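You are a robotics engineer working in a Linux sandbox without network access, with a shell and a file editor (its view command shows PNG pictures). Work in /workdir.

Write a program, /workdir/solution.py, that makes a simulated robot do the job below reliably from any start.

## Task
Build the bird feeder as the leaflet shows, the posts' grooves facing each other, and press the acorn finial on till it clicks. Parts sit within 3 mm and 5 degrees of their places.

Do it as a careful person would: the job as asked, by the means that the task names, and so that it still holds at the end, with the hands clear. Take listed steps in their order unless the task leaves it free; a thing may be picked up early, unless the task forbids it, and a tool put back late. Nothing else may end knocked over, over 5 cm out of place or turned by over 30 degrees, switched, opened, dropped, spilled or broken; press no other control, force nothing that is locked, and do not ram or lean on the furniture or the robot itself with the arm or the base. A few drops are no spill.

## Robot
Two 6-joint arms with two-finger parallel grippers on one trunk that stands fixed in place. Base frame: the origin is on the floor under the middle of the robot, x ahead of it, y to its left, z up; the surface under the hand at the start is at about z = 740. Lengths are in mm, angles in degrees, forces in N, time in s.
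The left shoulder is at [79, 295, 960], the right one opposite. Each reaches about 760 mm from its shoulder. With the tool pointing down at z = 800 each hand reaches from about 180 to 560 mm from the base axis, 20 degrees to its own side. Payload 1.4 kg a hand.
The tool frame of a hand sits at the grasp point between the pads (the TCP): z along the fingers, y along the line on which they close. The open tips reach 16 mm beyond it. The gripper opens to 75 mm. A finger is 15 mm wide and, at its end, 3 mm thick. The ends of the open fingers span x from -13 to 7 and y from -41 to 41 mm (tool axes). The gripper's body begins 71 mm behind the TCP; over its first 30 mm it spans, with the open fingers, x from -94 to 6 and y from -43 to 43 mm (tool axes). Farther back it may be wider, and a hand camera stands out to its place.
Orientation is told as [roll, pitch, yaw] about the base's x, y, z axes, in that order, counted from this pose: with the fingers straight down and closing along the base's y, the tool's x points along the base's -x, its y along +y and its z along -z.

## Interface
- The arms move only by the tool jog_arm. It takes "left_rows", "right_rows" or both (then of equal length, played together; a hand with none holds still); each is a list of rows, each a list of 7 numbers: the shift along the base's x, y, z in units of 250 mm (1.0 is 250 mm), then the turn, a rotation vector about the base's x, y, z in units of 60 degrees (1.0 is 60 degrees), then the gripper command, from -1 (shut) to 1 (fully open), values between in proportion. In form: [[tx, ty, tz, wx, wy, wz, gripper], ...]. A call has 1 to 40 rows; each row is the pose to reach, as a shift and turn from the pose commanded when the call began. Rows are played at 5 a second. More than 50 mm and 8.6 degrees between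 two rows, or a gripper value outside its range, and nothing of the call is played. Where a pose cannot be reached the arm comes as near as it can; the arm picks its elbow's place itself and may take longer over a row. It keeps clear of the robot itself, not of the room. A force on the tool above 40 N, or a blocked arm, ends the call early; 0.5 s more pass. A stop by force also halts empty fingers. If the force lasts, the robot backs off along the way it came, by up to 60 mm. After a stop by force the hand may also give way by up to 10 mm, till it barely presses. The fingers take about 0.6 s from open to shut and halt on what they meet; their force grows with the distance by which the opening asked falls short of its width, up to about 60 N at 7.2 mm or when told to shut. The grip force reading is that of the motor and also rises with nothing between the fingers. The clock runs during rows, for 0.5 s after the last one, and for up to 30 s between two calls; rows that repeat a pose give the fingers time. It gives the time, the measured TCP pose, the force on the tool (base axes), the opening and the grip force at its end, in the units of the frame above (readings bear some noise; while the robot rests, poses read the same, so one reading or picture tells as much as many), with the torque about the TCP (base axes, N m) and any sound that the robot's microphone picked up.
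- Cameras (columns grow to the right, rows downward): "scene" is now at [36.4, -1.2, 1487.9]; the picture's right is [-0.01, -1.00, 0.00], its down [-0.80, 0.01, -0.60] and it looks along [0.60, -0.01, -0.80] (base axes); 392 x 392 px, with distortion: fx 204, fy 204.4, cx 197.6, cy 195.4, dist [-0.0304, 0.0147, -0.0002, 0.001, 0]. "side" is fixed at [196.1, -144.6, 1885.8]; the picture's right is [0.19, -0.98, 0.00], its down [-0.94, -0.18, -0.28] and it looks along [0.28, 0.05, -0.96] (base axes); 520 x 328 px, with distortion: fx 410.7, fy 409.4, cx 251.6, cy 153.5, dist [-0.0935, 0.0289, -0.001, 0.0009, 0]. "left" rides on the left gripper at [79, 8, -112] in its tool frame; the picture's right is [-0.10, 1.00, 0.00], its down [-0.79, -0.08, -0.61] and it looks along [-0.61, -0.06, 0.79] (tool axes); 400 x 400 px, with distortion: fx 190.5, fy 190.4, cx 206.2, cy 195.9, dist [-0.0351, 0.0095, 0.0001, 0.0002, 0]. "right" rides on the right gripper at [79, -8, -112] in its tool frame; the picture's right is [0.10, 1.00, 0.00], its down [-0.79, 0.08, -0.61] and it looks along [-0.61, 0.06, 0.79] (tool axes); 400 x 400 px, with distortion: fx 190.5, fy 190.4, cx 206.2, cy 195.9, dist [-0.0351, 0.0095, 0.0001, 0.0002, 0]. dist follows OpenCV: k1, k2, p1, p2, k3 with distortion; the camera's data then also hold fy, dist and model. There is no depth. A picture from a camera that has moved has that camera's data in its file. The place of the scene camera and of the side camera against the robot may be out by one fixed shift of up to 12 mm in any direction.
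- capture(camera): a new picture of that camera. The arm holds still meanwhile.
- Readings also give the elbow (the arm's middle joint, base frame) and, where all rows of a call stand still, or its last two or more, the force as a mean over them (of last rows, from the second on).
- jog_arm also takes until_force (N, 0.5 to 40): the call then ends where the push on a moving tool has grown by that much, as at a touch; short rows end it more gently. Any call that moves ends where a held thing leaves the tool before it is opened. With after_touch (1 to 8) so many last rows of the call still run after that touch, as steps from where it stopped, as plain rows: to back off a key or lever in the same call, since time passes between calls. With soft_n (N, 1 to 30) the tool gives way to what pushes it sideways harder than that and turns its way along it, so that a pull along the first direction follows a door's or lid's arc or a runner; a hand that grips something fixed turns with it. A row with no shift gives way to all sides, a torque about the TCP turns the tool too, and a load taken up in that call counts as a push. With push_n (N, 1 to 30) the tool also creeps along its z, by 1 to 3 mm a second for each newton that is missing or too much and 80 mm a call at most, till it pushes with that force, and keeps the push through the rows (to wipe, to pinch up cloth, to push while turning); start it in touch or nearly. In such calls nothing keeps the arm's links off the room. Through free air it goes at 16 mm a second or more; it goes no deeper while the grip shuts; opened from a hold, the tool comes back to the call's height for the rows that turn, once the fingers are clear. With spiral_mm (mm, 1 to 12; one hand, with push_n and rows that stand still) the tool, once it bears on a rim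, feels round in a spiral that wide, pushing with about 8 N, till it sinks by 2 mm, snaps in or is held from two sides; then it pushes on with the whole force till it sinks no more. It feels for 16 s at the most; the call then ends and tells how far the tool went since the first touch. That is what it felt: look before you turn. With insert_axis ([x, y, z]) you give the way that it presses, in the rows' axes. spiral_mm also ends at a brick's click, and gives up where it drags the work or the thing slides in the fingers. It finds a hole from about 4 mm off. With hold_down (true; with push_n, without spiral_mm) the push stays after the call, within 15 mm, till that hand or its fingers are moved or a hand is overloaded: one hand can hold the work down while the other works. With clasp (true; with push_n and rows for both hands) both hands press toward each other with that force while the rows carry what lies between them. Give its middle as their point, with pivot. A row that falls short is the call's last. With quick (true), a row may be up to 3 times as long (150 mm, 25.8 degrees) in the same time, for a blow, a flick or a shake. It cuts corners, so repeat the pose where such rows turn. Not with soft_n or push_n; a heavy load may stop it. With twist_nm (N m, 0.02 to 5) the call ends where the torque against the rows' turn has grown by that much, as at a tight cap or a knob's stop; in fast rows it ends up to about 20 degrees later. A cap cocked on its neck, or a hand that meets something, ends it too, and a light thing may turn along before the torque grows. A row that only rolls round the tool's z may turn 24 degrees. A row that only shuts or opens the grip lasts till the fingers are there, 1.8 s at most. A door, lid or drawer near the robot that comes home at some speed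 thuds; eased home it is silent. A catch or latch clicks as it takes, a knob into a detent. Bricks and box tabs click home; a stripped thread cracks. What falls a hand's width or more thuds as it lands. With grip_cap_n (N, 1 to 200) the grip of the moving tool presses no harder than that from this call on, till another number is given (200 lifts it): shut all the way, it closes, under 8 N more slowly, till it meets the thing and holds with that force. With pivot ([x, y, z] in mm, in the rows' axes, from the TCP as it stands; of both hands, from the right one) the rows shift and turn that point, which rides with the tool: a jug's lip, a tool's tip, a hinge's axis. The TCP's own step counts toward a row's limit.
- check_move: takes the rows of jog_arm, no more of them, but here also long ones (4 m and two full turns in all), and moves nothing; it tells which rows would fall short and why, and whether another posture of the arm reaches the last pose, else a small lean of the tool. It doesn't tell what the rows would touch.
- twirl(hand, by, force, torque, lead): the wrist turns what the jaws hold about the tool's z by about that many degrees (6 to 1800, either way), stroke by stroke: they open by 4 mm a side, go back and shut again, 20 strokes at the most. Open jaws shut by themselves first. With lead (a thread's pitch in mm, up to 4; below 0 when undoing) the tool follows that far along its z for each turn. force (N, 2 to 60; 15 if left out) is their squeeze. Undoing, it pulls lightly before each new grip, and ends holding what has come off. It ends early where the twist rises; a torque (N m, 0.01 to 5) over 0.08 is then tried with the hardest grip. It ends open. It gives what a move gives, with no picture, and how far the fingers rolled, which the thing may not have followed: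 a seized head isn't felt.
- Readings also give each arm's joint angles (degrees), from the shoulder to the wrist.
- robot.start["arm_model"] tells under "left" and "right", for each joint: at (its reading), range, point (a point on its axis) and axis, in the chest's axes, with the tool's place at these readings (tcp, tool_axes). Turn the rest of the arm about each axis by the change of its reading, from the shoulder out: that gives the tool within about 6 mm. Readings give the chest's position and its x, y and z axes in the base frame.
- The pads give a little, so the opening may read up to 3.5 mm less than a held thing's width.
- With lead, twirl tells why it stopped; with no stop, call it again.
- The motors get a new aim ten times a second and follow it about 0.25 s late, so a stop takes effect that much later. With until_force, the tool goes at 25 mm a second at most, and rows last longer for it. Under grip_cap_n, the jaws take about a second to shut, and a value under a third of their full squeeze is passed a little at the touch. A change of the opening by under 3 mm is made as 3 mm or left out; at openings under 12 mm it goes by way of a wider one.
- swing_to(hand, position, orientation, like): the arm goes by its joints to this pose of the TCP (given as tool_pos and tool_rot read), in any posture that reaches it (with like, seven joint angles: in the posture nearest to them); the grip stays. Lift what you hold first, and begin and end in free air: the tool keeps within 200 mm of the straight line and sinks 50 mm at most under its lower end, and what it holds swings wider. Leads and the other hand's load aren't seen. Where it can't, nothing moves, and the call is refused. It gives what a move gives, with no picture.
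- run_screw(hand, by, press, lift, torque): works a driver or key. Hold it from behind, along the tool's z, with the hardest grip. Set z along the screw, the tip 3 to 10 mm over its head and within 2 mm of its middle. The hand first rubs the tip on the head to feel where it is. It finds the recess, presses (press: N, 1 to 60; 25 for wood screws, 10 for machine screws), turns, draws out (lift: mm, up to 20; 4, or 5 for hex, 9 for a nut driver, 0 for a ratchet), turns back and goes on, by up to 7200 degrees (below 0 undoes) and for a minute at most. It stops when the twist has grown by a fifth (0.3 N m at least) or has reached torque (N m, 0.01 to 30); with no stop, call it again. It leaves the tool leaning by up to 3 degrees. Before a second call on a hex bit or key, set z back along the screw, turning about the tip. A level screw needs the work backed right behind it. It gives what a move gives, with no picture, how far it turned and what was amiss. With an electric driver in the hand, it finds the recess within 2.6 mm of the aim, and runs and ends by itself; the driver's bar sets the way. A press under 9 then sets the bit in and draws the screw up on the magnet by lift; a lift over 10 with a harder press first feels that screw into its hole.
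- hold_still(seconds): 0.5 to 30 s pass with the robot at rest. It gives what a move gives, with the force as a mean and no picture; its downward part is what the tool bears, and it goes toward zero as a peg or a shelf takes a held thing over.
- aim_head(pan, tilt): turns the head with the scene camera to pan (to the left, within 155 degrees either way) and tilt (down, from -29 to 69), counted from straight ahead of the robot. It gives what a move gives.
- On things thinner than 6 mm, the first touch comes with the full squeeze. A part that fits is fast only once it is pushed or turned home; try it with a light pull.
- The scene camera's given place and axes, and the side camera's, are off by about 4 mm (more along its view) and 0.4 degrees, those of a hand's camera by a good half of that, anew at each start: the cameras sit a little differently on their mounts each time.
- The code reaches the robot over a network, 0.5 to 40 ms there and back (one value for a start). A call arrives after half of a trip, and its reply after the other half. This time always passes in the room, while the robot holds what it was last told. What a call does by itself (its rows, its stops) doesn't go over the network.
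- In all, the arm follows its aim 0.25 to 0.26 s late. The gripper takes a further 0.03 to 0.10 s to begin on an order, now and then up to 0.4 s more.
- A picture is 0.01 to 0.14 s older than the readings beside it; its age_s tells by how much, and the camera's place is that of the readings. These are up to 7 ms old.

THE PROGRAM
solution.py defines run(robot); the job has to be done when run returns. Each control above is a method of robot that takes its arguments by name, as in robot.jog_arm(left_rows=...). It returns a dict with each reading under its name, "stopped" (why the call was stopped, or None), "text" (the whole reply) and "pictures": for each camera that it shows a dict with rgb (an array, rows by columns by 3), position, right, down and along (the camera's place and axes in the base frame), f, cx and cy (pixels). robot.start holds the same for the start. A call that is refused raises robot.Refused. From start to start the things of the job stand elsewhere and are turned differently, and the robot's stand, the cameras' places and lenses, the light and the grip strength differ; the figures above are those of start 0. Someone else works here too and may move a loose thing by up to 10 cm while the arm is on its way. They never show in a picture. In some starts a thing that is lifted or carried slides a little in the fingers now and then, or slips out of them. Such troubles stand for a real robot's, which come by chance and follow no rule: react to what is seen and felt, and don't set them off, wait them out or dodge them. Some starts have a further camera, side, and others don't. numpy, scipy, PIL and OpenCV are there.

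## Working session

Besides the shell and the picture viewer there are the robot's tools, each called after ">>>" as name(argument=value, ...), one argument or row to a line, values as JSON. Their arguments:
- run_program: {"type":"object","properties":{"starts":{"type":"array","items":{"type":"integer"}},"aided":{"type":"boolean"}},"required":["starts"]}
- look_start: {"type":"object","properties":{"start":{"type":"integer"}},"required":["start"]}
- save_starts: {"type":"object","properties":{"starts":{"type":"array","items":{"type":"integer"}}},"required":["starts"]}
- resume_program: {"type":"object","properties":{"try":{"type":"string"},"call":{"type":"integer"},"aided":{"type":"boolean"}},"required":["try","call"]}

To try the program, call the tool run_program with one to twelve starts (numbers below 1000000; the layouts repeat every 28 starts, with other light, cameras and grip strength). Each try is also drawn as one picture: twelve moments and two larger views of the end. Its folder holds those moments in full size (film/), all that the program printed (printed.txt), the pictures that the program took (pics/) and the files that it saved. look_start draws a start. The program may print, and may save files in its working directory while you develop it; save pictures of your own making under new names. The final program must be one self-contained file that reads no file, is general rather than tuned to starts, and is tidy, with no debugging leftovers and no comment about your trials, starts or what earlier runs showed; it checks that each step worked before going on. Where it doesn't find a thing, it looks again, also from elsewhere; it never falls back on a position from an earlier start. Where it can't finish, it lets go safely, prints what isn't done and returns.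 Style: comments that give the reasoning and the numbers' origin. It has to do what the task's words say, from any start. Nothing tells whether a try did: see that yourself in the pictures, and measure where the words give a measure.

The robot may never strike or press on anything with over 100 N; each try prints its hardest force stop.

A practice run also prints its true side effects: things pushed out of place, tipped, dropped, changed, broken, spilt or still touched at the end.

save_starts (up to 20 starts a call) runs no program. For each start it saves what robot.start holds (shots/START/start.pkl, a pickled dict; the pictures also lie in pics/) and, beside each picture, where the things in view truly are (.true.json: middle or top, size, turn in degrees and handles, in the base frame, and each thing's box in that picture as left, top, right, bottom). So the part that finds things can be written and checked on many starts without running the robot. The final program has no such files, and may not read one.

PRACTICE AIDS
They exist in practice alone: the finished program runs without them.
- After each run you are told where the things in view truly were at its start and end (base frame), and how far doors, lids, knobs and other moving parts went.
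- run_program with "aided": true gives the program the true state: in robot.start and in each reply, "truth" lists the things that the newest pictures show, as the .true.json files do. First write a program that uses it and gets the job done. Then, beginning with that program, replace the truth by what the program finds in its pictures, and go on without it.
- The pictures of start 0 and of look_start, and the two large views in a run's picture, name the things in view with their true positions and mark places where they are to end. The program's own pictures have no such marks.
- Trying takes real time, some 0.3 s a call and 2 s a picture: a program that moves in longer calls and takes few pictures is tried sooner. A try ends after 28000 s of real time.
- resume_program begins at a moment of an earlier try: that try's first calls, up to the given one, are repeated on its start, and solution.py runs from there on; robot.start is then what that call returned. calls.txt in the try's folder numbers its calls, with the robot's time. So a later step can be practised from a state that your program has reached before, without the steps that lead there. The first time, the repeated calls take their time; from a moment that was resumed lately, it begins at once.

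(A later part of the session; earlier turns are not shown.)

```bash
cd /workdir && cat src/60_scene.py src/70_plan.py
```

```text
# ---------------------------------------------------------------------------
# The scene: all things, and how pictures find and follow them.
# ---------------------------------------------------------------------------

ON_TABLE = np.array([1.0, 1.0, 0.0, 0.0, 0.0, 1.0])
# Symmetry about z in degrees (0: round).
SYMMETRY = {"base": 90, "frame": 90, "roof": 90, "post": 360, "wall": 180, "pane": 180,
            "cone": 0, "cupola": 0, "acorn": 0, "post rack": 180, "panel rack": 360}
# How far a part can shift and lean in a hole or slot, about its foot.
PLAY = {"post": (0.3, 0.3, 0.1, 0.5, 0.5, 0.8), "wall": (0.8, 0.4, 0.1, 1.5, 0.2, 0.5),
        "pane": (0.8, 0.4, 0.1, 1.5, 0.2, 0.5), "cone": (0.4, 0.4, 0.2, 0.3, 0.3, 0.0),
        "frame": (0.5, 0.5, 0.2, 0.2, 0.2, 0.5), "roof": (0.6, 0.6, 0.3, 0.3, 0.3, 0.8),
        "cupola": (0.4, 0.4, 0.3, 0.6, 0.6, 0.0), "acorn": (0.3, 0.3, 0.5, 1.0, 1.0, 0.0)}
# The middle of the part of a hand's picture that the fingers leave free, in the tool's axes.
SIGHT_LINE = np.array([-0.26, 0.0, 0.966])
LYING_ACORN = shift(z=11.5) @ turn("y", -88) @ shift(z=-18)


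def attitudes(kind):
    """The ways in which a thing stands on the table at the start."""
    if kind == "leaflet":
        return [turn("z", yaw) for yaw in range(-40, 41, 10)]
    if kind == "acorn":
        return [turn("z", yaw) @ LYING_ACORN for yaw in range(0, 360, 20)]
    return [turn("z", -yaw) for yaw in range(0, SYMMETRY[kind] or 1, 10)]


class View:
    """A picture with the camera that took it. It is good until that camera moves."""

    def __init__(self, picture, camera):
        self.picture, self.camera = picture, camera
        self.seen = {}


class Scene:
    def __init__(self, robot):
        self.robot, self.filter, self.rng = robot, Filter(), np.random.default_rng(0)
        self.left, self.right = self.arms = Arm(self, "left", 1), Arm(self, "right", -1)
        self.head, self.head_grey = Node(self.filter, None, np.eye(4), np.zeros(6)), None
        kinds = ["leaflet", "base", "panel rack", "post rack", "roof", "frame", "cupola", "cone", "acorn"]
        self.loose = [Thing(self.filter, kind) for kind in kinds]
        (self.leaflet, self.base, self.panel_rack, self.post_rack,
         self.roof, self.frame, self.cupola, self.cone, self.acorn) = self.loose
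        self.posts = [Thing(self.filter, "post") for _ in RACK_SLOTS]
        self.panels = [Thing(self.filter, kind) for kind in ("wall", "wall", "pane", "pane")]
        self.post_holes = [Seat(self.post_rack, shift(x, 0, 10), TENON) for x in RACK_SLOTS]
        self.panel_slots = [Seat(self.panel_rack, shift(x, 0, 8) @ turn("z", 90), 20.0) for x in RACK_SLOTS]
        for part, seat in zip(self.posts + self.panels, self.post_holes + self.panel_slots):
            part.seat = seat
            part.put(seat.parent, seat.local, PLAY[part.kind])
        self.things = self.loose + self.posts + self.panels

    def take(self, reply):
        for arm in self.arms:
            arm.note(read_pose(reply, arm.name))
            arm.gap, arm.force = reply[arm.name + "_finger_gap"], np.array(reply[arm.name + "_ft_force"])

    def riders(self, thing):
        return [other for other in self.things if other.rides_on(thing)]

    def obstacles(self, arm=None, without=(), extra=()):
        """All that this arm has to keep clear of; without an arm, all but the arms."""
        members, balls = self.arms[arm is self.left].body() if arm else ([], [])
        members += [(thing.shape, thing.pose) for thing in self.things
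                    if thing.found and thing not in without and not (arm and thing is arm.load)]
        return Cluster([*members, *extra], balls)

    def blockers(self, camera, without, absent=None):
        """What may hide something from a camera: shapes, each with a swell in mm, and balls."""
        bodies = [(thing.shape, thing.pose, 0.3) for thing in self.things if thing.found and thing not in without]
        balls = []
        for arm in self.arms:
            members, links = arm.body()
            if arm is absent:
                continue
            if camera is arm.camera:
                bodies += [(shape, pose, 1.5) for shape, pose in members if shape is not HAND_CAMERA]
            else:
                bodies += [(shape, pose, 3.0) for shape, pose in members]
                balls += list(links)
        return bodies, balls

    def look(self, arm=None):
        """A new picture from a hand, or from the head."""
        name = arm.name if arm else "scene"
        shot = self.robot.capture(camera=name)["pictures"][name]
        if arm:
            picture = Picture(shot, arm.grey)
            arm.grey = picture.grey
            return View(picture, arm.camera)
        picture = Picture(shot, self.head_grey)
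        if self.head_grey is None or np.abs(difference(picture.reported, self.head_reported)).max() > 0.5:
            self.head.put(None, picture.reported, [8.0, 8.0, 9.0, 0.5, 0.5, 0.5])
        self.head_grey, self.head_reported = picture.grey, picture.reported
        return View(picture, self.head)

    def sight(self, view, thing, slack=None, frame=None, pose=None, riders=()):
        """Fit a thing's edges. Slack widens the doubt along a frame's axes; pose replaces the estimate."""
        pose = thing.pose if pose is None else pose
        pivot = shift(*carry(pose, thing.shape.centre))
        slopes = thing.slopes_against(view.camera, pivot)
        spread = self.filter.spread(slopes)
        if slack is not None:
            root = np.linalg.solve(twists(pivot), twists(pivot if frame is None else frame)) * slack
            spread = spread + root @ root.T
        group = [thing, *riders]
        members = [(member.shape, pose @ inverse(thing.pose) @ member.pose) for member in group]
        sighting = Sighting(view.picture, view.camera.pose, members, *self.blockers(view.camera, group),
                            pivot[:3, 3], spread, self.rng)
        sighting.slopes, sighting.pose = slopes, nudge(sighting.step, pivot[:3, 3]) @ pose
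        return sighting

    def believe(self, view, thing, sighting):
        self.filter.learn(sighting.slopes, sighting.information, sighting.evidence)
        view.seen[thing] = sighting
        if thing.kind == "post" and not thing.fitted and view.camera is not self.head:
            self.note_grooves(view, thing)

    def size_in(self, view, thing):
        """Radius in px of a thing that is at least partly in the picture, else 0."""
        local = carry(inverse(view.camera.pose) @ thing.pose, thing.shape.corners)
        share = (view.picture.contains(view.picture.project(local)) & (local[:, 2] > 20)).mean()
        return math.sqrt(share) * thing.shape.radius * view.picture.focal[0] / np.linalg.norm(local.mean(0))

    def study(self, view, but=()):
        """Learn from the things that are where they should be, the large ones first, as they fix the camera."""
        sizes = {thing: self.size_in(view, thing) for thing in self.things
                 if thing.found and thing not in (self.leaflet, *but, *view.seen)}
        for thing in sorted(sizes, key=lambda thing: -sizes[thing] / (1 + 2 * (thing.parent is not None))):
            if sizes[thing] > 9:
                sighting = self.sight(view, thing)
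                if sighting.good:
                    self.believe(view, thing, sighting)
        return view

    def taken(self, view, without):
        """The pixels that belong to other things and to the arms."""
        taken, to_camera = np.zeros(view.picture.size[::-1], np.float32), inverse(view.camera.pose)
        bodies, balls = self.blockers(view.camera, without)
        hulls = [carry(pose, hull) for shape, pose, _ in bodies if shape.colour != "glass" for hull in shape.hulls]
        hulls += [ball[:3] + np.vstack([square(ball[3], -ball[3]), square(ball[3], ball[3])]) for ball in balls]
        for hull in hulls:
            local = carry(to_camera, hull)
            if local[:, 2].min() > 20:
                cv2.fillConvexPoly(taken, cv2.convexHull(view.picture.project(local).round().astype(np.int32)), 1)
        return taken

    def find(self, view, thing, ways=None, centre=None, reach=None, level=TABLE):
        """Search a picture for a thing on the table, everywhere or within reach of a centre."""
        riders = self.riders(thing)
        members = [(member.shape, inverse(thing.pose) @ member.pose) for member in (thing, *riders)]
        pitch = 70 if view.camera is self.head else 45
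        if centre is None:
            places = itertools.product(range(170, 1050, pitch), range(-700, 701, pitch), [level])
        else:
            steps = pitch * np.arange(-(reach // pitch) - 1, reach // pitch + 2)
            places = [(centre[0] + x, centre[1] + y, level) for x in steps for y in steps
                      if math.hypot(x, y) < reach + pitch * 0.6]
        search = Search(view.picture, view.camera.pose, members, pitch, self.taken(view, (thing, *riders)))
        ranked = search.ranked(places, ways or attitudes(thing.kind))
        slack = ON_TABLE * (6, 6, 0, 0, 0, 8) * (2 if view.camera is self.head else 1)
        tried, best = [], (0.3, None, None)
        for score, pose in ranked:
            if score < max(0.2, 0.7 * ranked[0][0]) or len(tried) == 6:
                break
            if any(np.linalg.norm(difference(pose, other) / (15, 15, 15, 25, 25, 25)) < 1 for other in tried):
                continue
            tried.append(pose)
            was = thing.parent, thing.local
            thing.parent, thing.local = None, pose
            sighting = self.sight(view, thing, slack, riders=riders)
            thing.parent, thing.local = was
            merit = score * (0.3 + sighting.edge_share) * (0.3 + sighting.colour_share)
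            if merit > best[0] and sighting.edge_share > 0.45:
                best = merit, pose, sighting
        thing.merit, pose, sighting = best
        if sighting is None:
            return False
        thing.put(None, pose, slack + (0, 0, 0.1, 0.05, 0.05, 0), shift(*carry(pose, thing.shape.centre)))
        self.believe(view, thing, sighting)
        if view.camera is self.head:
            thing.loosen(ON_TABLE * (2, 2, 0, 0, 0, 60 / thing.shape.radius), shift(*thing.middle))
        for member in (thing, *riders):
            member.found, view.seen[member] = True, sighting
        return True

    def sample(self, view, thing, image, points):
        """An image's values at points of a thing; nan where they are hidden."""
        points, eye = carry(thing.pose, points), view.camera.pose
        bodies, balls = self.blockers(view.camera, [thing])
        local = carry(inverse(eye), points)
        pixels = view.picture.project(local)
        shown = (unhidden(eye[:3, 3], points, bodies + [(thing.shape, thing.pose, -0.35)], balls)
                 & view.picture.contains(pixels) & (local[:, 2] > 20))
        return np.where(shown, Picture.read(image, pixels[None])[0], np.nan)

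    def note_grooves(self, view, post):
        """Add to the evidence for a groove in the post's +x, +y, -x and -y faces.

        A groove is darker than its flanks by 0.5 or more in log light, wood grain by 0.2 at most.
        """
        top = TENON + POST_BODY
        shade = np.log(view.picture.light.mean(2) + 0.004)
        to_camera = inverse(view.camera.pose) @ post.pose
        for k, middle in itertools.product(range(4), (np.linspace((12, 0, 30), (12, 0, top - 5), 10),
                                                      np.linspace((8.5, 0, top), (11, 0, top), 3))):
            lines = [carry(turn("z", 90 * k), middle + (0, y, 0)) for y in (-7.3, -1, 1, 7.3)]
            left, near, far, right = (self.sample(view, post, shade, line) for line in lines)
            dark = np.minimum(left, right) - np.minimum(near, far)
            one, other = (view.picture.project(carry(to_camera, line)) for line in lines[::3])
            along = one[-1] - one[0]
            width = np.abs((other - one) @ (along[1], -along[0])) / np.linalg.norm(along) * 5.2 / 14.6
            post.grooves[k] += np.nansum((np.clip(dark, 0, 0.7) - 0.35) * np.clip(width - 1.2, 0, 2))
        pairs = post.grooves + np.roll(post.grooves, -1)
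        k = int(pairs.argmax())
        if k:
            post.rename_axes(turn("z", 90 * k))
            post.grooves = np.roll(post.grooves, -k)

    def confirm(self, view, thing, slack, frame=None):
        """Is the thing, with what stands on it, within slack of its place? None if too little of it would show."""
        riders = self.riders(thing)
        tight = self.sight(view, thing, riders=riders)
        wide = tight if tight.edge_share > 0.85 else self.sight(view, thing, np.array(slack, float), frame, riders=riders)
        if wide.good and (not tight.good or wide.score > 1.12 * tight.score + 6):
            thing.loosen(slack, frame)
            self.believe(view, thing, wide)
        elif not tight.good:
            return False if tight.expected > 70 else None
        elif not riders:
            self.believe(view, thing, tight)
        return True

    def vantage(self, arm, point, distance, probes, unlike=(), hidden=(), margin=35.0):
        """Readings at which a hand's camera sees the probe points, from a direction unlike those given."""
        choices = []
        for azimuth, tilt, far in itertools.product(range(-180, 180, 20), range(-15, 80, 15), (1.0, 1.25, 1.6)):
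            pose = turn("z", azimuth) @ turn("y", -tilt) @ TOOL_DOWN
            pose[:3, 3] = point - pose[:3, :3] @ (arm.mount[:3, 3] + far * distance * SIGHT_LINE)
            read = arm.solve(pose, 6)
            if read is not None:
                way = pose[:3, :3] @ SIGHT_LINE
                cost = (np.abs(read - arm.read).max() / 150 + 1.5 * (far - 1) + abs(tilt - 30) / 100
                        + sum(3 * (way @ other) ** 2 for other in unlike))
                choices.append((cost, len(choices), read, pose))
        moving, obstacles = arm.laden(), self.obstacles(arm)
        bodies, balls = self.blockers(arm.camera, hidden, arm)
        best = math.inf, None
        for cost, _, read, pose in sorted(choices):
            if cost > best[0]:
                break
            cost += 4 * (1 - unhidden(carry(pose, arm.mount[:3, 3]), probes, bodies, balls).mean())
            if cost < best[0] and arm.clearance(read, moving, obstacles, margin) >= margin:
                best = cost, read
        return best[1]


# ---------------------------------------------------------------------------
# Planning: which hand takes a part how, and by way of which places.
# ---------------------------------------------------------------------------

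FINGER_ROOM = 18.0   # the open fingers are this much wider than the part
BACK_OFF = 45.0      # along the fingers, before a grip and after it
HOVER = 24.0         # over the mouth of a seat: clear of the posts' pins, with 10 mm to spare


class Grip:
    """The tool's pose in a part's frame. The pads bear on a point that lies depth mm past the TCP."""

    def __init__(self, pose, depth, width, cost=0.0):
        self.pose, self.point, self.width, self.cost = pose, np.array([0.0, 0.0, depth]), width, cost
        self.opening = min(width + FINGER_ROOM, FULL_OPENING)
        self.true = True    # the part lies so truly between the pads that it can be led into a seat
        self.low = False    # the fingertips all but touch what the part stands on

    def as_held(self, part):
        grip = copy.copy(self)
        grip.pose = inverse(part.local)
        return grip


def grip_at(point, azimuth, tilt, depth, width, cost=0.0):
    return Grip(shift(*point) @ turn("z", azimuth) @ turn("y", -tilt) @ TOOL_DOWN @ shift(z=-depth), depth, width, cost)


def low_grip(aside, floor, azimuth, tilt, width):
    """A grip with the fingertips (4 mm past the point, 7 to the side) 2.5 mm over a floor.

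    A leaning finger bears with the corner of its tip only, so that corner is brought to the part's middle.
    """
    cosine, sine = math.cos(tilt * RAD), abs(math.sin(tilt * RAD))
    point = carry(turn("z", azimuth), (5 * sine ** 2, aside, floor + 2.5 + 4 * cosine + 7 * sine))
    grip = grip_at(point, azimuth, tilt, 12, width)
    grip.low = True
    return grip


def lying_acorn_grip(azimuth, tilt):
    """Square across its head the acorn is held truly; askew or end to end, well enough to be laid elsewhere."""
    corners = carry(turn("z", -azimuth) @ LYING_ACORN, SHAPES["acorn"].corners)
    near, far = corners[:, 1].min(), corners[:, 1].max()
    touched = [corners[np.abs(corners[:, 1] - side) < 0.9, 0].mean() for side in (near, far)]
    x, y, _ = carry(turn("z", azimuth), (np.mean(touched), (near + far) / 2, 0))
    grip = grip_at((x, y, 12), azimuth, tilt, 9.5, far - near, 0.5 * (azimuth % 180 > 0) + (azimuth % 90 > 0))
    grip.pose, grip.true, grip.low = inverse(LYING_ACORN) @ grip.pose, azimuth % 180 == 0, True
    return grip


@functools.lru_cache(maxsize=None)
def grips_for(kind, lying):
    square_on, all_round, tilts = range(0, 360, 90), range(0, 360, 20), range(-20, 76, 5)
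    if kind == "post":
        grips = [grip_at((0, 0, 94), a, t, 4, 24) for a in square_on for t in tilts]
        grips += [grip_at((0, 0, 80), a, t, 7, 24, 1.0) for a in square_on for t in range(50, 111, 10)]
    elif kind in PANELS:
        grips = [grip_at((x * math.cos(a * RAD), 0, PANEL_HIGH - 12), a, t, 5, 4, abs(x) / 40)
                 for a in (0, 180) for t in tilts for x in (0, -18, 18)]
    elif kind == "frame":
        grips = [low_grip(y, 0, a, t, 25) for a in square_on for y in (50.5, -50.5) for t in tilts]
    elif kind == "base":
        grips = [low_grip(y, FLOOR, a, t, 8) for a in square_on for y in (86, -86) for t in tilts]
    elif kind == "roof":
        grips = [grip_at((0, 0, 58), a, t, depth, 38, (depth - 6) / 10)
                 for a in square_on for t in tilts for depth in (6, 9)]
    elif kind == "acorn":
        grips = [lying_acorn_grip(a, t) for a in range(0, 360, 15) for t in range(-35, 56, 5)] if lying else [
            grip_at((0, 0, 21), a, t, 6, 24) for a in range(0, 360, 15) for t in range(-10, 61, 5)]
    else:
        grips = [low_grip(0, 0, a, t, 2 * SHAPES[kind].corners[:, 0].max()) for a in all_round for t in range(-10, 51, 10)]
    part = Cluster([(SHAPES[kind], np.eye(4))])
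    return [grip for grip in grips if part.gap(bare_hand(round(grip.width + 4)), grip.pose, 2.0) > 0.9]


class Seat:
    """A place for a part. It goes in from above by depth mm; guides are the posts whose tops lead it."""

    def __init__(self, parent, local, depth, guides=(), cost=0.0):
        self.parent, self.local, self.depth, self.guides, self.cost = parent, local, depth, guides, cost

    def turns(self, step):
        return [Seat(self.parent, self.local @ turn("z", yaw), self.depth, self.guides, self.cost)
                for yaw in range(0, 360, step)]

    @property
    def pose(self):
        pose = self.local if self.parent is None else self.parent.pose @ self.local
        if not self.guides:
            return pose
        tops = carry(inverse(pose), [carry(post.pose, (0, 0, TENON + POST_BODY)) for post in self.guides])[:, :2]
        meant = (tops / SOCKET).round() * SOCKET
        angle = (meant[:, 0] * tops[:, 1] - meant[:, 1] * tops[:, 0]).sum() / (meant ** 2).sum() / RAD
        return pose @ shift(*(tops - meant).mean(0)) @ turn("z", angle)


class Planner:
    """Cheapest series of carries that brings a part from its present seat to one of the goals."""

    def __init__(self, scene, part, shunned=(), to_come=()):
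        self.scene, self.part, self.shunned = scene, part, shunned
        self.obstacles = scene.obstacles(without=[part], extra=to_come)
        self.reaches, self.rooms = {}, {}
        self.held = [(arm, arm.grip.as_held(part)) for arm in scene.arms if arm.load is part]
        self.origin = None if self.held else Seat(None, part.pose, part.seat.depth if part.seat else 0.0)

    def reach(self, arm, grip, seat):
        """Cost of the postures at one end of a carry, with their readings; None if any is out of reach."""
        key = arm, grip, seat
        if key not in self.reaches:
            pose = seat.pose @ grip.pose
            self.reaches[key], reads = None, []
            for way in (pose, shift(z=seat.depth + HOVER) @ pose, pose @ shift(z=-BACK_OFF)):
                reads.append(arm.solve(way, 2.5))
                if reads[-1] is None:
                    return None
            room = min(joint_room(read) for read in reads)
            lean = angle_between(pose[:3, 2], -UP)
            self.reaches[key] = 12 / (room + 3) + (lean / 60) ** 2 + (reads[0][4] / 70) ** 2, reads
        return self.reaches[key]

    def room(self, arm, grip, seat):
        """Cost of the clearance there; inf if the hand would touch something."""
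        key = arm, grip, seat
        if key not in self.rooms:
            hand, reads = bare_hand(round(grip.opening)), self.reach(arm, grip, seat)[1]
            gap = arm.clearance(reads[0], hand, self.obstacles, 2.0)
            body = bare_hand(None)
            gaps = [arm.clearance(read, body, self.obstacles, 20.0) for read in (*reads, (reads[0] + reads[2]) / 2)]
            gaps += [arm.clearance(reads[2], hand, self.obstacles, 8.0) * 2.5]
            self.rooms[key] = math.inf if gap < 1.6 or min(gaps) < 5 else 10 / min(gaps) - 0.5
        return self.rooms[key]

    def carry(self, origin, seats):
        """The best single carry from origin (None: the part is in a hand), as (cost, arm, grip, seat)."""
        choices = []
        lying = bool(origin and origin.pose[2, 2] < 0.7)
        for arm, grip in itertools.product(self.scene.arms, grips_for(self.part.kind, lying)) if origin else self.held:
            start = self.reach(arm, grip, origin) if origin else (0.0,)
            for seat in seats if start else ():
                end = (grip.true or not seat.depth) and self.reach(arm, grip, seat)
                if end:
                    cost = start[0] + end[0] + grip.cost + seat.cost + 1.5 * self.shunned.count((arm, grip))
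                    choices.append((cost, arm, grip, seat))
        best = math.inf, None, None, None
        for cost, arm, grip, seat in sorted(choices, key=lambda choice: choice[0]):
            if cost > best[0]:
                break
            cost += self.room(arm, grip, origin) if origin else 0.0
            if cost < best[0]:
                cost += self.room(arm, grip, seat)
                if cost < best[0]:
                    best = cost, arm, grip, seat
        return best

    def journey(self, goals, stops=(), penalty=4.0):
        """Cost and list of carries, with up to two stops on the way; each stop costs the penalty."""
        origin = self.origin
        direct = self.carry(origin, goals)
        best = direct[0], [direct]
        if best[0] < penalty + 2:
            return best
        firsts = [leg for leg in (self.carry(origin, [stop]) for stop in stops) if leg[1]]
        for first in sorted(firsts, key=lambda leg: leg[0]):
            if first[0] + penalty + 1 < best[0]:
                last = self.carry(first[3], goals)
                if first[0] + penalty + last[0] < best[0]:
                    best = first[0] + penalty + last[0], [first, last]
        if best[0] == math.inf:
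            lasts = [(stop, leg) for stop, leg in ((stop, self.carry(stop, goals)) for stop in stops) if leg[1]]
            for first, (stop, last) in itertools.product(firsts, lasts):
                if first[0] + last[0] + 2 * penalty < best[0]:
                    middle = self.carry(first[3], [stop])
                    if first[0] + middle[0] + last[0] + 2 * penalty < best[0]:
                        best = first[0] + middle[0] + last[0] + 2 * penalty, [first, middle, last]
        return best
```

```bash
cd /workdir && cat src/80_fitting.py src/85_skills.py
```

```text
# ---------------------------------------------------------------------------
# Leading a held part into its seat.
#
# The joints stick and slip, so a part lands 1 to 3 mm from its aim, and the
# seats leave it 0.5 to 1.5 mm. But the wrist is soft (some 0.15 N per mm),
# so it is safe to aim a few mm through a wall and let that guide the part;
# and the readings tell to 0.5 mm whether it has sunk in. The forces stay
# under 1 N sideways, as about 2 N would slide the base.
# ---------------------------------------------------------------------------

NO_FORCE = np.zeros(3)
SUNK = 3.0   # mm under the mouth: more than a part that stands on the rim can seem to be


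class Fitting:
    def __init__(self, arm, seat):
        self.arm, self.part, self.seat = arm, arm.load, seat

    def tool(self, height, aside=(0, 0), lean=(0, 0), corner=(0, 0), yaw=0.0):
        """The hand's pose with a corner of the part's foot so high over the mouth, leaning about that corner."""
        leaning = nudge(np.array([0, 0, 0, -lean[1], lean[0], yaw]), (*corner, 0))
        return self.seat.pose @ shift(*aside, self.seat.depth + height) @ leaning @ inverse(self.part.local)

    def height(self, corner=(0, 0)):
        return carry(inverse(self.seat.pose) @ self.part.pose, (*corner, 0))[2] - self.seat.depth

    def stroke(self, legs, corner=(0, 0)):
        """Legs are (pose, force in the seat's axes, rows). Tells whether the corner ended in the seat."""
        axes = self.seat.pose[:3, :3]
        if not self.arm.stroke([(pose, axes @ force, rows) for pose, force, rows in legs],
                               carry(self.part.local, (*corner, 0))):
            raise Trouble(f"the {self.part.kind} met something")
        return self.height(corner) < -SUNK

    def ease(self, pose):
        """How well the arm can take this pose: the higher the better, under 0 not at all."""
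        arm = self.arm
        read = arm.solve(pose)
        if read is None:
            return -1.0
        gap = arm.clearance(read, bare_hand(None), arm.scene.obstacles(arm), 25.0)
        return min(joint_room(read), gap - 4, 15.0)

    def choose(self, poses):
        """A corner whose poses the arm takes with ease; by chance, so that a retry differs."""
        ways = np.array(CORNERS)
        eases = np.array([min(map(self.ease, poses(way))) for way in ways])
        return ways[(eases * self.arm.scene.rng.uniform(0.6, 1, len(ways))).argmax()]

    def touch(self, pose_at, corner):
        """Set a corner down from straight above, till the readings show it at the mouth."""
        self.arm.settle(pose_at(5), carry(self.part.local, (*corner, 0)), (2.0, 2.0, 4.0))
        for depth in (2.0, 3.0, 5.0):
            self.stroke([(pose_at(-depth), NO_FORCE, 3)], corner)
            if self.height(corner) < 0.3:
                break

    def peck(self, aside):
        """Straight down onto a pin, whose chamfer centres the part."""
        return self.stroke([(self.tool(6, aside), NO_FORCE, 4), (self.tool(-7, aside), NO_FORCE, 5),
                            (self.tool(-7, aside), -0.5 * UP, 1)])

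    def corner_first(self, aside, half, lean):
        """Dip one corner of a square plug well inside the hole, slide it into the hole's corner, and stand it up."""
        def pose(way, height, outward, angle=lean):
            return self.tool(height, aside + way * outward, way * angle, way * half)

        way = self.choose(lambda way: [pose(way, 5, -3.5), pose(way, -3.5, 2.5)])
        self.touch(lambda height: pose(way, height, -3.5), way * half)
        push = np.array([*(0.45 * way), -0.5])
        self.stroke([(pose(way, -3, -3.5), -0.5 * UP, 1), (pose(way, -3.5, 2), push, 5),
                     (pose(way, -5, 1.5, 0), push, 6), (pose(way, -8, 1, 0), -0.7 * UP, 3)], way * half)
        return self.height(-way * half) < -SUNK

    def end_first(self, aside):
        """Slide one corner of a panel over a post till it drops into the groove, then let the other end down."""
        def pose(way, height, outward, across, lean=8, roll=8, yaw=0.0):
            return self.tool(height, way * (outward, across) + (0, aside[1]), way * (lean, roll), way * size, yaw)

        size = PANEL_HALF, 2
        way = self.choose(lambda way: [pose(way, 5, -2, -2), pose(way, -9, 1, 0, roll=0)])
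        self.touch(lambda height: pose(way, height, -2, -2), way * size)
        push = np.array([0, 0.3 * way[1], -0.5])
        if not self.stroke([(pose(way, -2.5, -2, -2), -0.4 * UP, 1), (pose(way, -3, -2, 1.5), push, 4),
                            (pose(way, -8, -1.5, 0.5, roll=0), push, 5)], way * size):
            return False
        push = np.array([0.3 * way[0], 0, -0.6])
        for yaw in (0, 0.7, -0.7, 0, 1.4, -1.4):
            if self.stroke([(pose(way, -8, 1, 0, 9, 0, yaw), NO_FORCE, 3), (pose(way, -11, 1, 0, 3, 0, yaw), push, 5)],
                           -way * size):
                return True
        return False

    def enter(self, aside):
        """One try at getting the part's foot into the seat, aimed so many mm aside."""
        if self.part.kind == "post":
            return self.corner_first(aside, 7, 7)
        if self.part.kind == "roof":
            return self.corner_first(aside, 37, 2.5)
        return self.end_first(aside) if self.part.kind in PANELS else self.peck(aside)

    def lower(self):
        """Down to the bottom of the seat with a light push, and a wiggle if it binds."""
        home = self.tool(-self.seat.depth)
        rows = int((self.height() + self.seat.depth) / 7) + 2
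        self.stroke([(home, NO_FORCE, rows), (home, -1.5 * UP, 2)])
        for way in CORNERS:
            if self.height() + self.seat.depth < 1.8:
                break
            self.stroke([(self.tool(-self.seat.depth, way), -3 * UP, 3), (home, -3 * UP, 2)])


# ---------------------------------------------------------------------------
# Skills: find things, pick a part up, seat it, press it, drag the base.
# ---------------------------------------------------------------------------

SLIDE = np.array([4.0, 0.2, 4.0, 0.4, 5.0, 0.4])   # how a part may have slid between the pads, in the tool's axes
BUMP = ON_TABLE * 5                                # how a touch may have moved a thing on the table
MISFIT = (2.0, 2.0, 5.0, 3.0, 3.0, 3.0)            # how a part may sit that has not gone home
MOVED = 140.0                                      # someone may move a thing by 100 mm


class Worker:
    def __init__(self, robot):
        self.robot, self.scene = robot, Scene(robot)
        self.shunned = []   # the (arm, grip) of each pick that failed

    def other(self, arm):
        return self.scene.arms[arm is self.scene.left]

    def park(self, arm):
        """Beside the table, where the arm hides nothing from the head."""
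        read = joint_angles(arm.side, shift(210, 510 * arm.side, 1010) @ turn("z", 55 * arm.side) @ TOOL_DOWN)
        if np.abs(read - arm.read).max() > 6:
            arm.travel(read)

    def rise(self, arm):
        """Straight up, as the way to the side may no longer be free."""
        for up in (110, 70, 40):
            if arm.pose[2, 3] < TABLE + 280 - up and arm.solve(shift(z=up) @ arm.pose) is not None:
                arm.line(shift(z=up) @ arm.pose, 25)
                break

    def nearest_arms(self, point):
        return sorted(self.scene.arms, key=lambda arm: (arm.load is not None, -arm.side * point[1]))

    def view_of(self, arm, point, probes, distance, **options):
        """A picture of a place, taken by this hand; None if it can't get there."""
        scene = self.scene
        self.park(self.other(arm))
        read = scene.vantage(arm, point, distance, probes, **options)
        if read is None:
            return None
        arm.travel(read)
        return scene.look(arm)

    def close_views(self, thing, distance=220, arms=None, margin=35.0):
        """Pictures of a thing, each from another side."""
        directions = []
        for arm in 2 * list(arms or self.nearest_arms(thing.middle)):
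            view = self.view_of(arm, thing.middle, carry(thing.pose, thing.shape.corners), distance, margin=margin,
                                unlike=directions, hidden=[thing, *self.scene.riders(thing)])
            if view:
                directions.append(arm.pose[:3, :3] @ SIGHT_LINE)
                yield view

    def wide_views(self, centre):
        """Pictures to search in: the head's, then the hands' from over a place, and from all over the table."""
        scene = self.scene
        for arm in scene.arms:
            self.park(arm)
        yield scene.look()
        spots = [(x, y, TABLE) for y in (0, -300, 300) for x in (380, 620)]
        for spot in np.array(spots if centre is None else [centre, *spots]):
            for arm in self.nearest_arms(spot):
                view = self.view_of(arm, spot, spot + square(60, 15), 340, margin=70.0)
                if view:
                    yield view

    def survey(self):
        scene = self.scene
        view = next(self.wide_views(None))
        for thing in scene.loose:
            scene.find(view, thing)
        # Large things first and from high up: the hands are not yet where they seem to be.
        for arm, things in ((scene.right, (scene.frame, scene.base)), (scene.left, (scene.panel_rack, scene.base))):
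            for thing in things:
                for view in itertools.islice(self.close_views(thing, 330, [arm], 60.0), int(thing.found)):
                    scene.study(view)
        for thing in scene.loose:
            if not thing.found and thing is not scene.leaflet:
                self.relocate(thing)

    def relocate(self, thing):
        """Search for a thing on the table, and make sure of it from close by."""
        scene = self.scene
        centre, ways = thing.middle if thing.found else None, attitudes(thing.kind)
        if thing.found and scene.riders(thing):
            ways = [turn("z", heading(thing.pose) + yaw) for yaw in (0, 10, -10, 20, -20, 30, -30, 40, -40)]
        for view in self.wide_views(centre):
            scene.study(view, but=[thing, *scene.riders(thing)])
            found = thing.found and scene.find(view, thing, ways, centre, MOVED) or scene.find(view, thing, ways)
            if found and self.examine(thing, ways):
                return
        raise Trouble(f"the {thing.kind} is not to be found")

    def examine(self, thing, ways):
        """Find a thing anew from close by; the head sees too little of how it is turned."""
        scene = self.scene
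        for view in itertools.islice(self.close_views(thing, 140 + thing.shape.radius), 2):
            scene.study(view, but=[thing, *scene.riders(thing)])
            if scene.find(view, thing, ways, thing.middle, 20):
                return True
        return False

    def regard(self, view, thing, slack):
        """Learn from a picture, and tell whether the thing is in its place (None: it does not show)."""
        scene, root = self.scene, thing.root
        if root is not thing and scene.confirm(view, root, BUMP, shift(*root.middle)) is False:
            raise Missing(root)
        scene.study(view, but=[thing, *scene.riders(thing)])
        return scene.confirm(view, thing, slack, shift(*thing.middle))

    def grasp(self, arm, part, grip):
        """Close the fingers on a part, with two looks on the way."""
        scene = self.scene
        self.park(self.other(arm))
        arm.opening = grip.opening
        if np.linalg.norm(part.doubt(arm.tool, shift(*part.middle))[:3]) > 3:
            for view in itertools.islice(self.close_views(part, arms=[arm]), 1):
                if self.regard(view, part, BUMP) is False:
                    raise Missing(part)

        def hand(back):
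            return shift(z=-1.5 * grip.low) @ part.pose @ grip.pose @ shift(z=-back)

        read = arm.solve(hand(BACK_OFF))
        if read is None:
            raise Trouble(f"the {part.kind} is out of reach")
        arm.travel(read)
        for back, within in ((18, 3.0), (0, (2.2, 2.2, 1.6 if grip.low else 2.2))):
            if self.regard(scene.look(arm), part, 0.6 * BUMP) is False:
                raise Missing(part)
            arm.settle(hand(back), grip.point, within)
        arm.set_opening(0)
        # The pads give by about 1.5 mm.
        if abs(arm.gap + 1.5 - grip.width) > min(3.5 if grip.true else 8.0, grip.width / 2):
            self.let_go(arm, grip)
            raise Missing(part)

    def let_go(self, arm, grip):
        arm.load = None
        arm.set_opening(grip.opening)
        arm.line(arm.pose @ shift(z=-BACK_OFF))

    def pick(self, arm, part, grip):
        self.shunned.append((arm, grip))
        self.grasp(arm, part, grip)
        self.shunned.pop()
        pads, depth = arm.pose @ shift(*grip.point), part.seat.depth if part.seat else 0.0
        arm.load, arm.grip, part.seat = part, grip, None
        # The pads centre the part and square it up; along them it stays where it was.
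        part.hang_on(arm.tool)
        part.loosen((0.4, 2.0, 0.4, 2.0, 0.7, 2.0), pads)
        if grip.true:
            part.pin(arm.tool, arm.pose @ inverse(grip.pose), (FREE, 0.3, FREE, 0.6, FREE, 0.6), pads)
        arm.line(shift(z=depth + HOVER) @ arm.pose, 8)

    def watch(self, arm, seat, view):
        """Learn from a picture of the held part and its seat. Tells whether both were seen."""
        scene, part = self.scene, arm.load
        root = seat.parent and seat.parent.root
        there = not root or scene.confirm(view, root, BUMP, shift(*root.middle))
        if there is False:
            raise Missing(root)
        scene.study(view, but=[part])
        pads = arm.pose @ shift(*arm.grip.point)
        return bool(there and (scene.confirm(view, part, SLIDE, pads) or scene.confirm(view, part, 2.5 * SLIDE, pads)))

    def second_look(self, arm, seat):
        """Let the other hand look at part and seat from the side."""
        scene, other, part = self.scene, self.other(arm), arm.load
        probes = np.vstack([carry(part.pose, part.shape.corners), carry(seat.pose, part.shape.corners)])
        unlike = [(arm.pose[:3, :3] @ SIGHT_LINE)]
        for _ in range(2):
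            read = scene.vantage(other, part.pose[:3, 3], 240, probes, unlike, [part], 45)
            if read is None:
                break
            other.travel(read)
            if self.watch(arm, seat, scene.look(other)):
                break
            unlike.append(other.pose[:3, :3] @ SIGHT_LINE)

    def seat(self, arm, seat):
        scene, part, fitting = self.scene, arm.load, Fitting(arm, seat)
        read = arm.solve(fitting.tool(HOVER))
        if read is None:
            raise Trouble(f"the {part.kind}'s place is out of reach")
        arm.travel(read)
        seen = self.watch(arm, seat, scene.look(arm))
        for attempt in range(12 if seat.depth else 0):
            if attempt % 3 == 0:
                if attempt:
                    arm.line(fitting.tool(HOVER))
                # A hand sees a panel that it holds only edge on, and would miss that it has slid.
                if attempt or not seen or part.kind in PANELS or part.doubt(seat.parent, part.pose)[:3].max() > 1.2:
                    self.second_look(arm, seat)
                arm.settle(fitting.tool(14), part.local[:3, 3], 3.5)
                self.watch(arm, seat, scene.look(arm))
            if fitting.enter(scene.rng.normal(0, min(attempt // 2, 3) * 0.4, 2)):
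                break
        else:
            if seat.depth:
                arm.line(fitting.tool(HOVER))
                raise Trouble(f"the {part.kind} does not go in")
        fitting.lower()
        part.seat = seat if seat.depth else None
        part.put(seat.parent, seat.local, PLAY[part.kind] if seat.depth else 0.6 * BUMP)
        self.let_go(arm, arm.grip)
        self.verify(arm, part)

    def verify(self, arm, part):
        """See that a part that was let go is still there."""
        scene, other = self.scene, self.other(arm)
        views = (scene.look(eyes) for eyes in ([other] if part.kind in PANELS else [arm]))
        for view in itertools.chain(views, itertools.islice(self.close_views(part, arms=[arm]), 2)):
            if self.regard(view, part, MISFIT):
                return
        raise Missing(part)

    def press(self, part):
        """Take the standing part anew, as steeply as an arm can, and push it down till it clicks."""
        planner = Planner(self.scene, part, self.shunned)
        _, arm, grip, _ = planner.carry(planner.origin, [planner.origin])
        if arm is None:
            raise Trouble(f"no hand can press the {part.kind}")
        self.grasp(arm, part, grip)
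        clicks, pose = arm.clicks, arm.pose
        # Such catches take 25 N at most, and the joints' friction eats a few more.
        for force in (12, 20, 27, 33):
            arm.stroke([(pose, -force * UP, 6), (pose, -force * UP, 3)], grip.point)
            arm.stroke([(pose, NO_FORCE, 3)], grip.point)
            if arm.clicks > clicks:
                break
        self.let_go(arm, grip)

    def drag(self, arm, thing, grip, seat):
        """Slide a thing over the table, against about 2 N of friction."""
        self.grasp(arm, thing, grip)
        start, held = thing.pose, inverse(thing.pose) @ arm.pose
        way = (seat.pose - start)[:3, 3]
        for _ in range(3):
            arm.stroke([(seat.pose @ held, 1.5 * way / np.linalg.norm(way), 12), (seat.pose @ held, NO_FORCE, 2)], grip.point)
            way = (seat.pose - arm.pose @ inverse(held))[:3, 3] * (1, 1, 0)
            if np.linalg.norm(way) < 10:
                break
        end = arm.pose @ inverse(held)
        thing.put(None, shift(*end[:2, 3], TABLE) @ turn("z", heading(end)), BUMP)
        self.let_go(arm, grip)
        self.verify(arm, thing)
```

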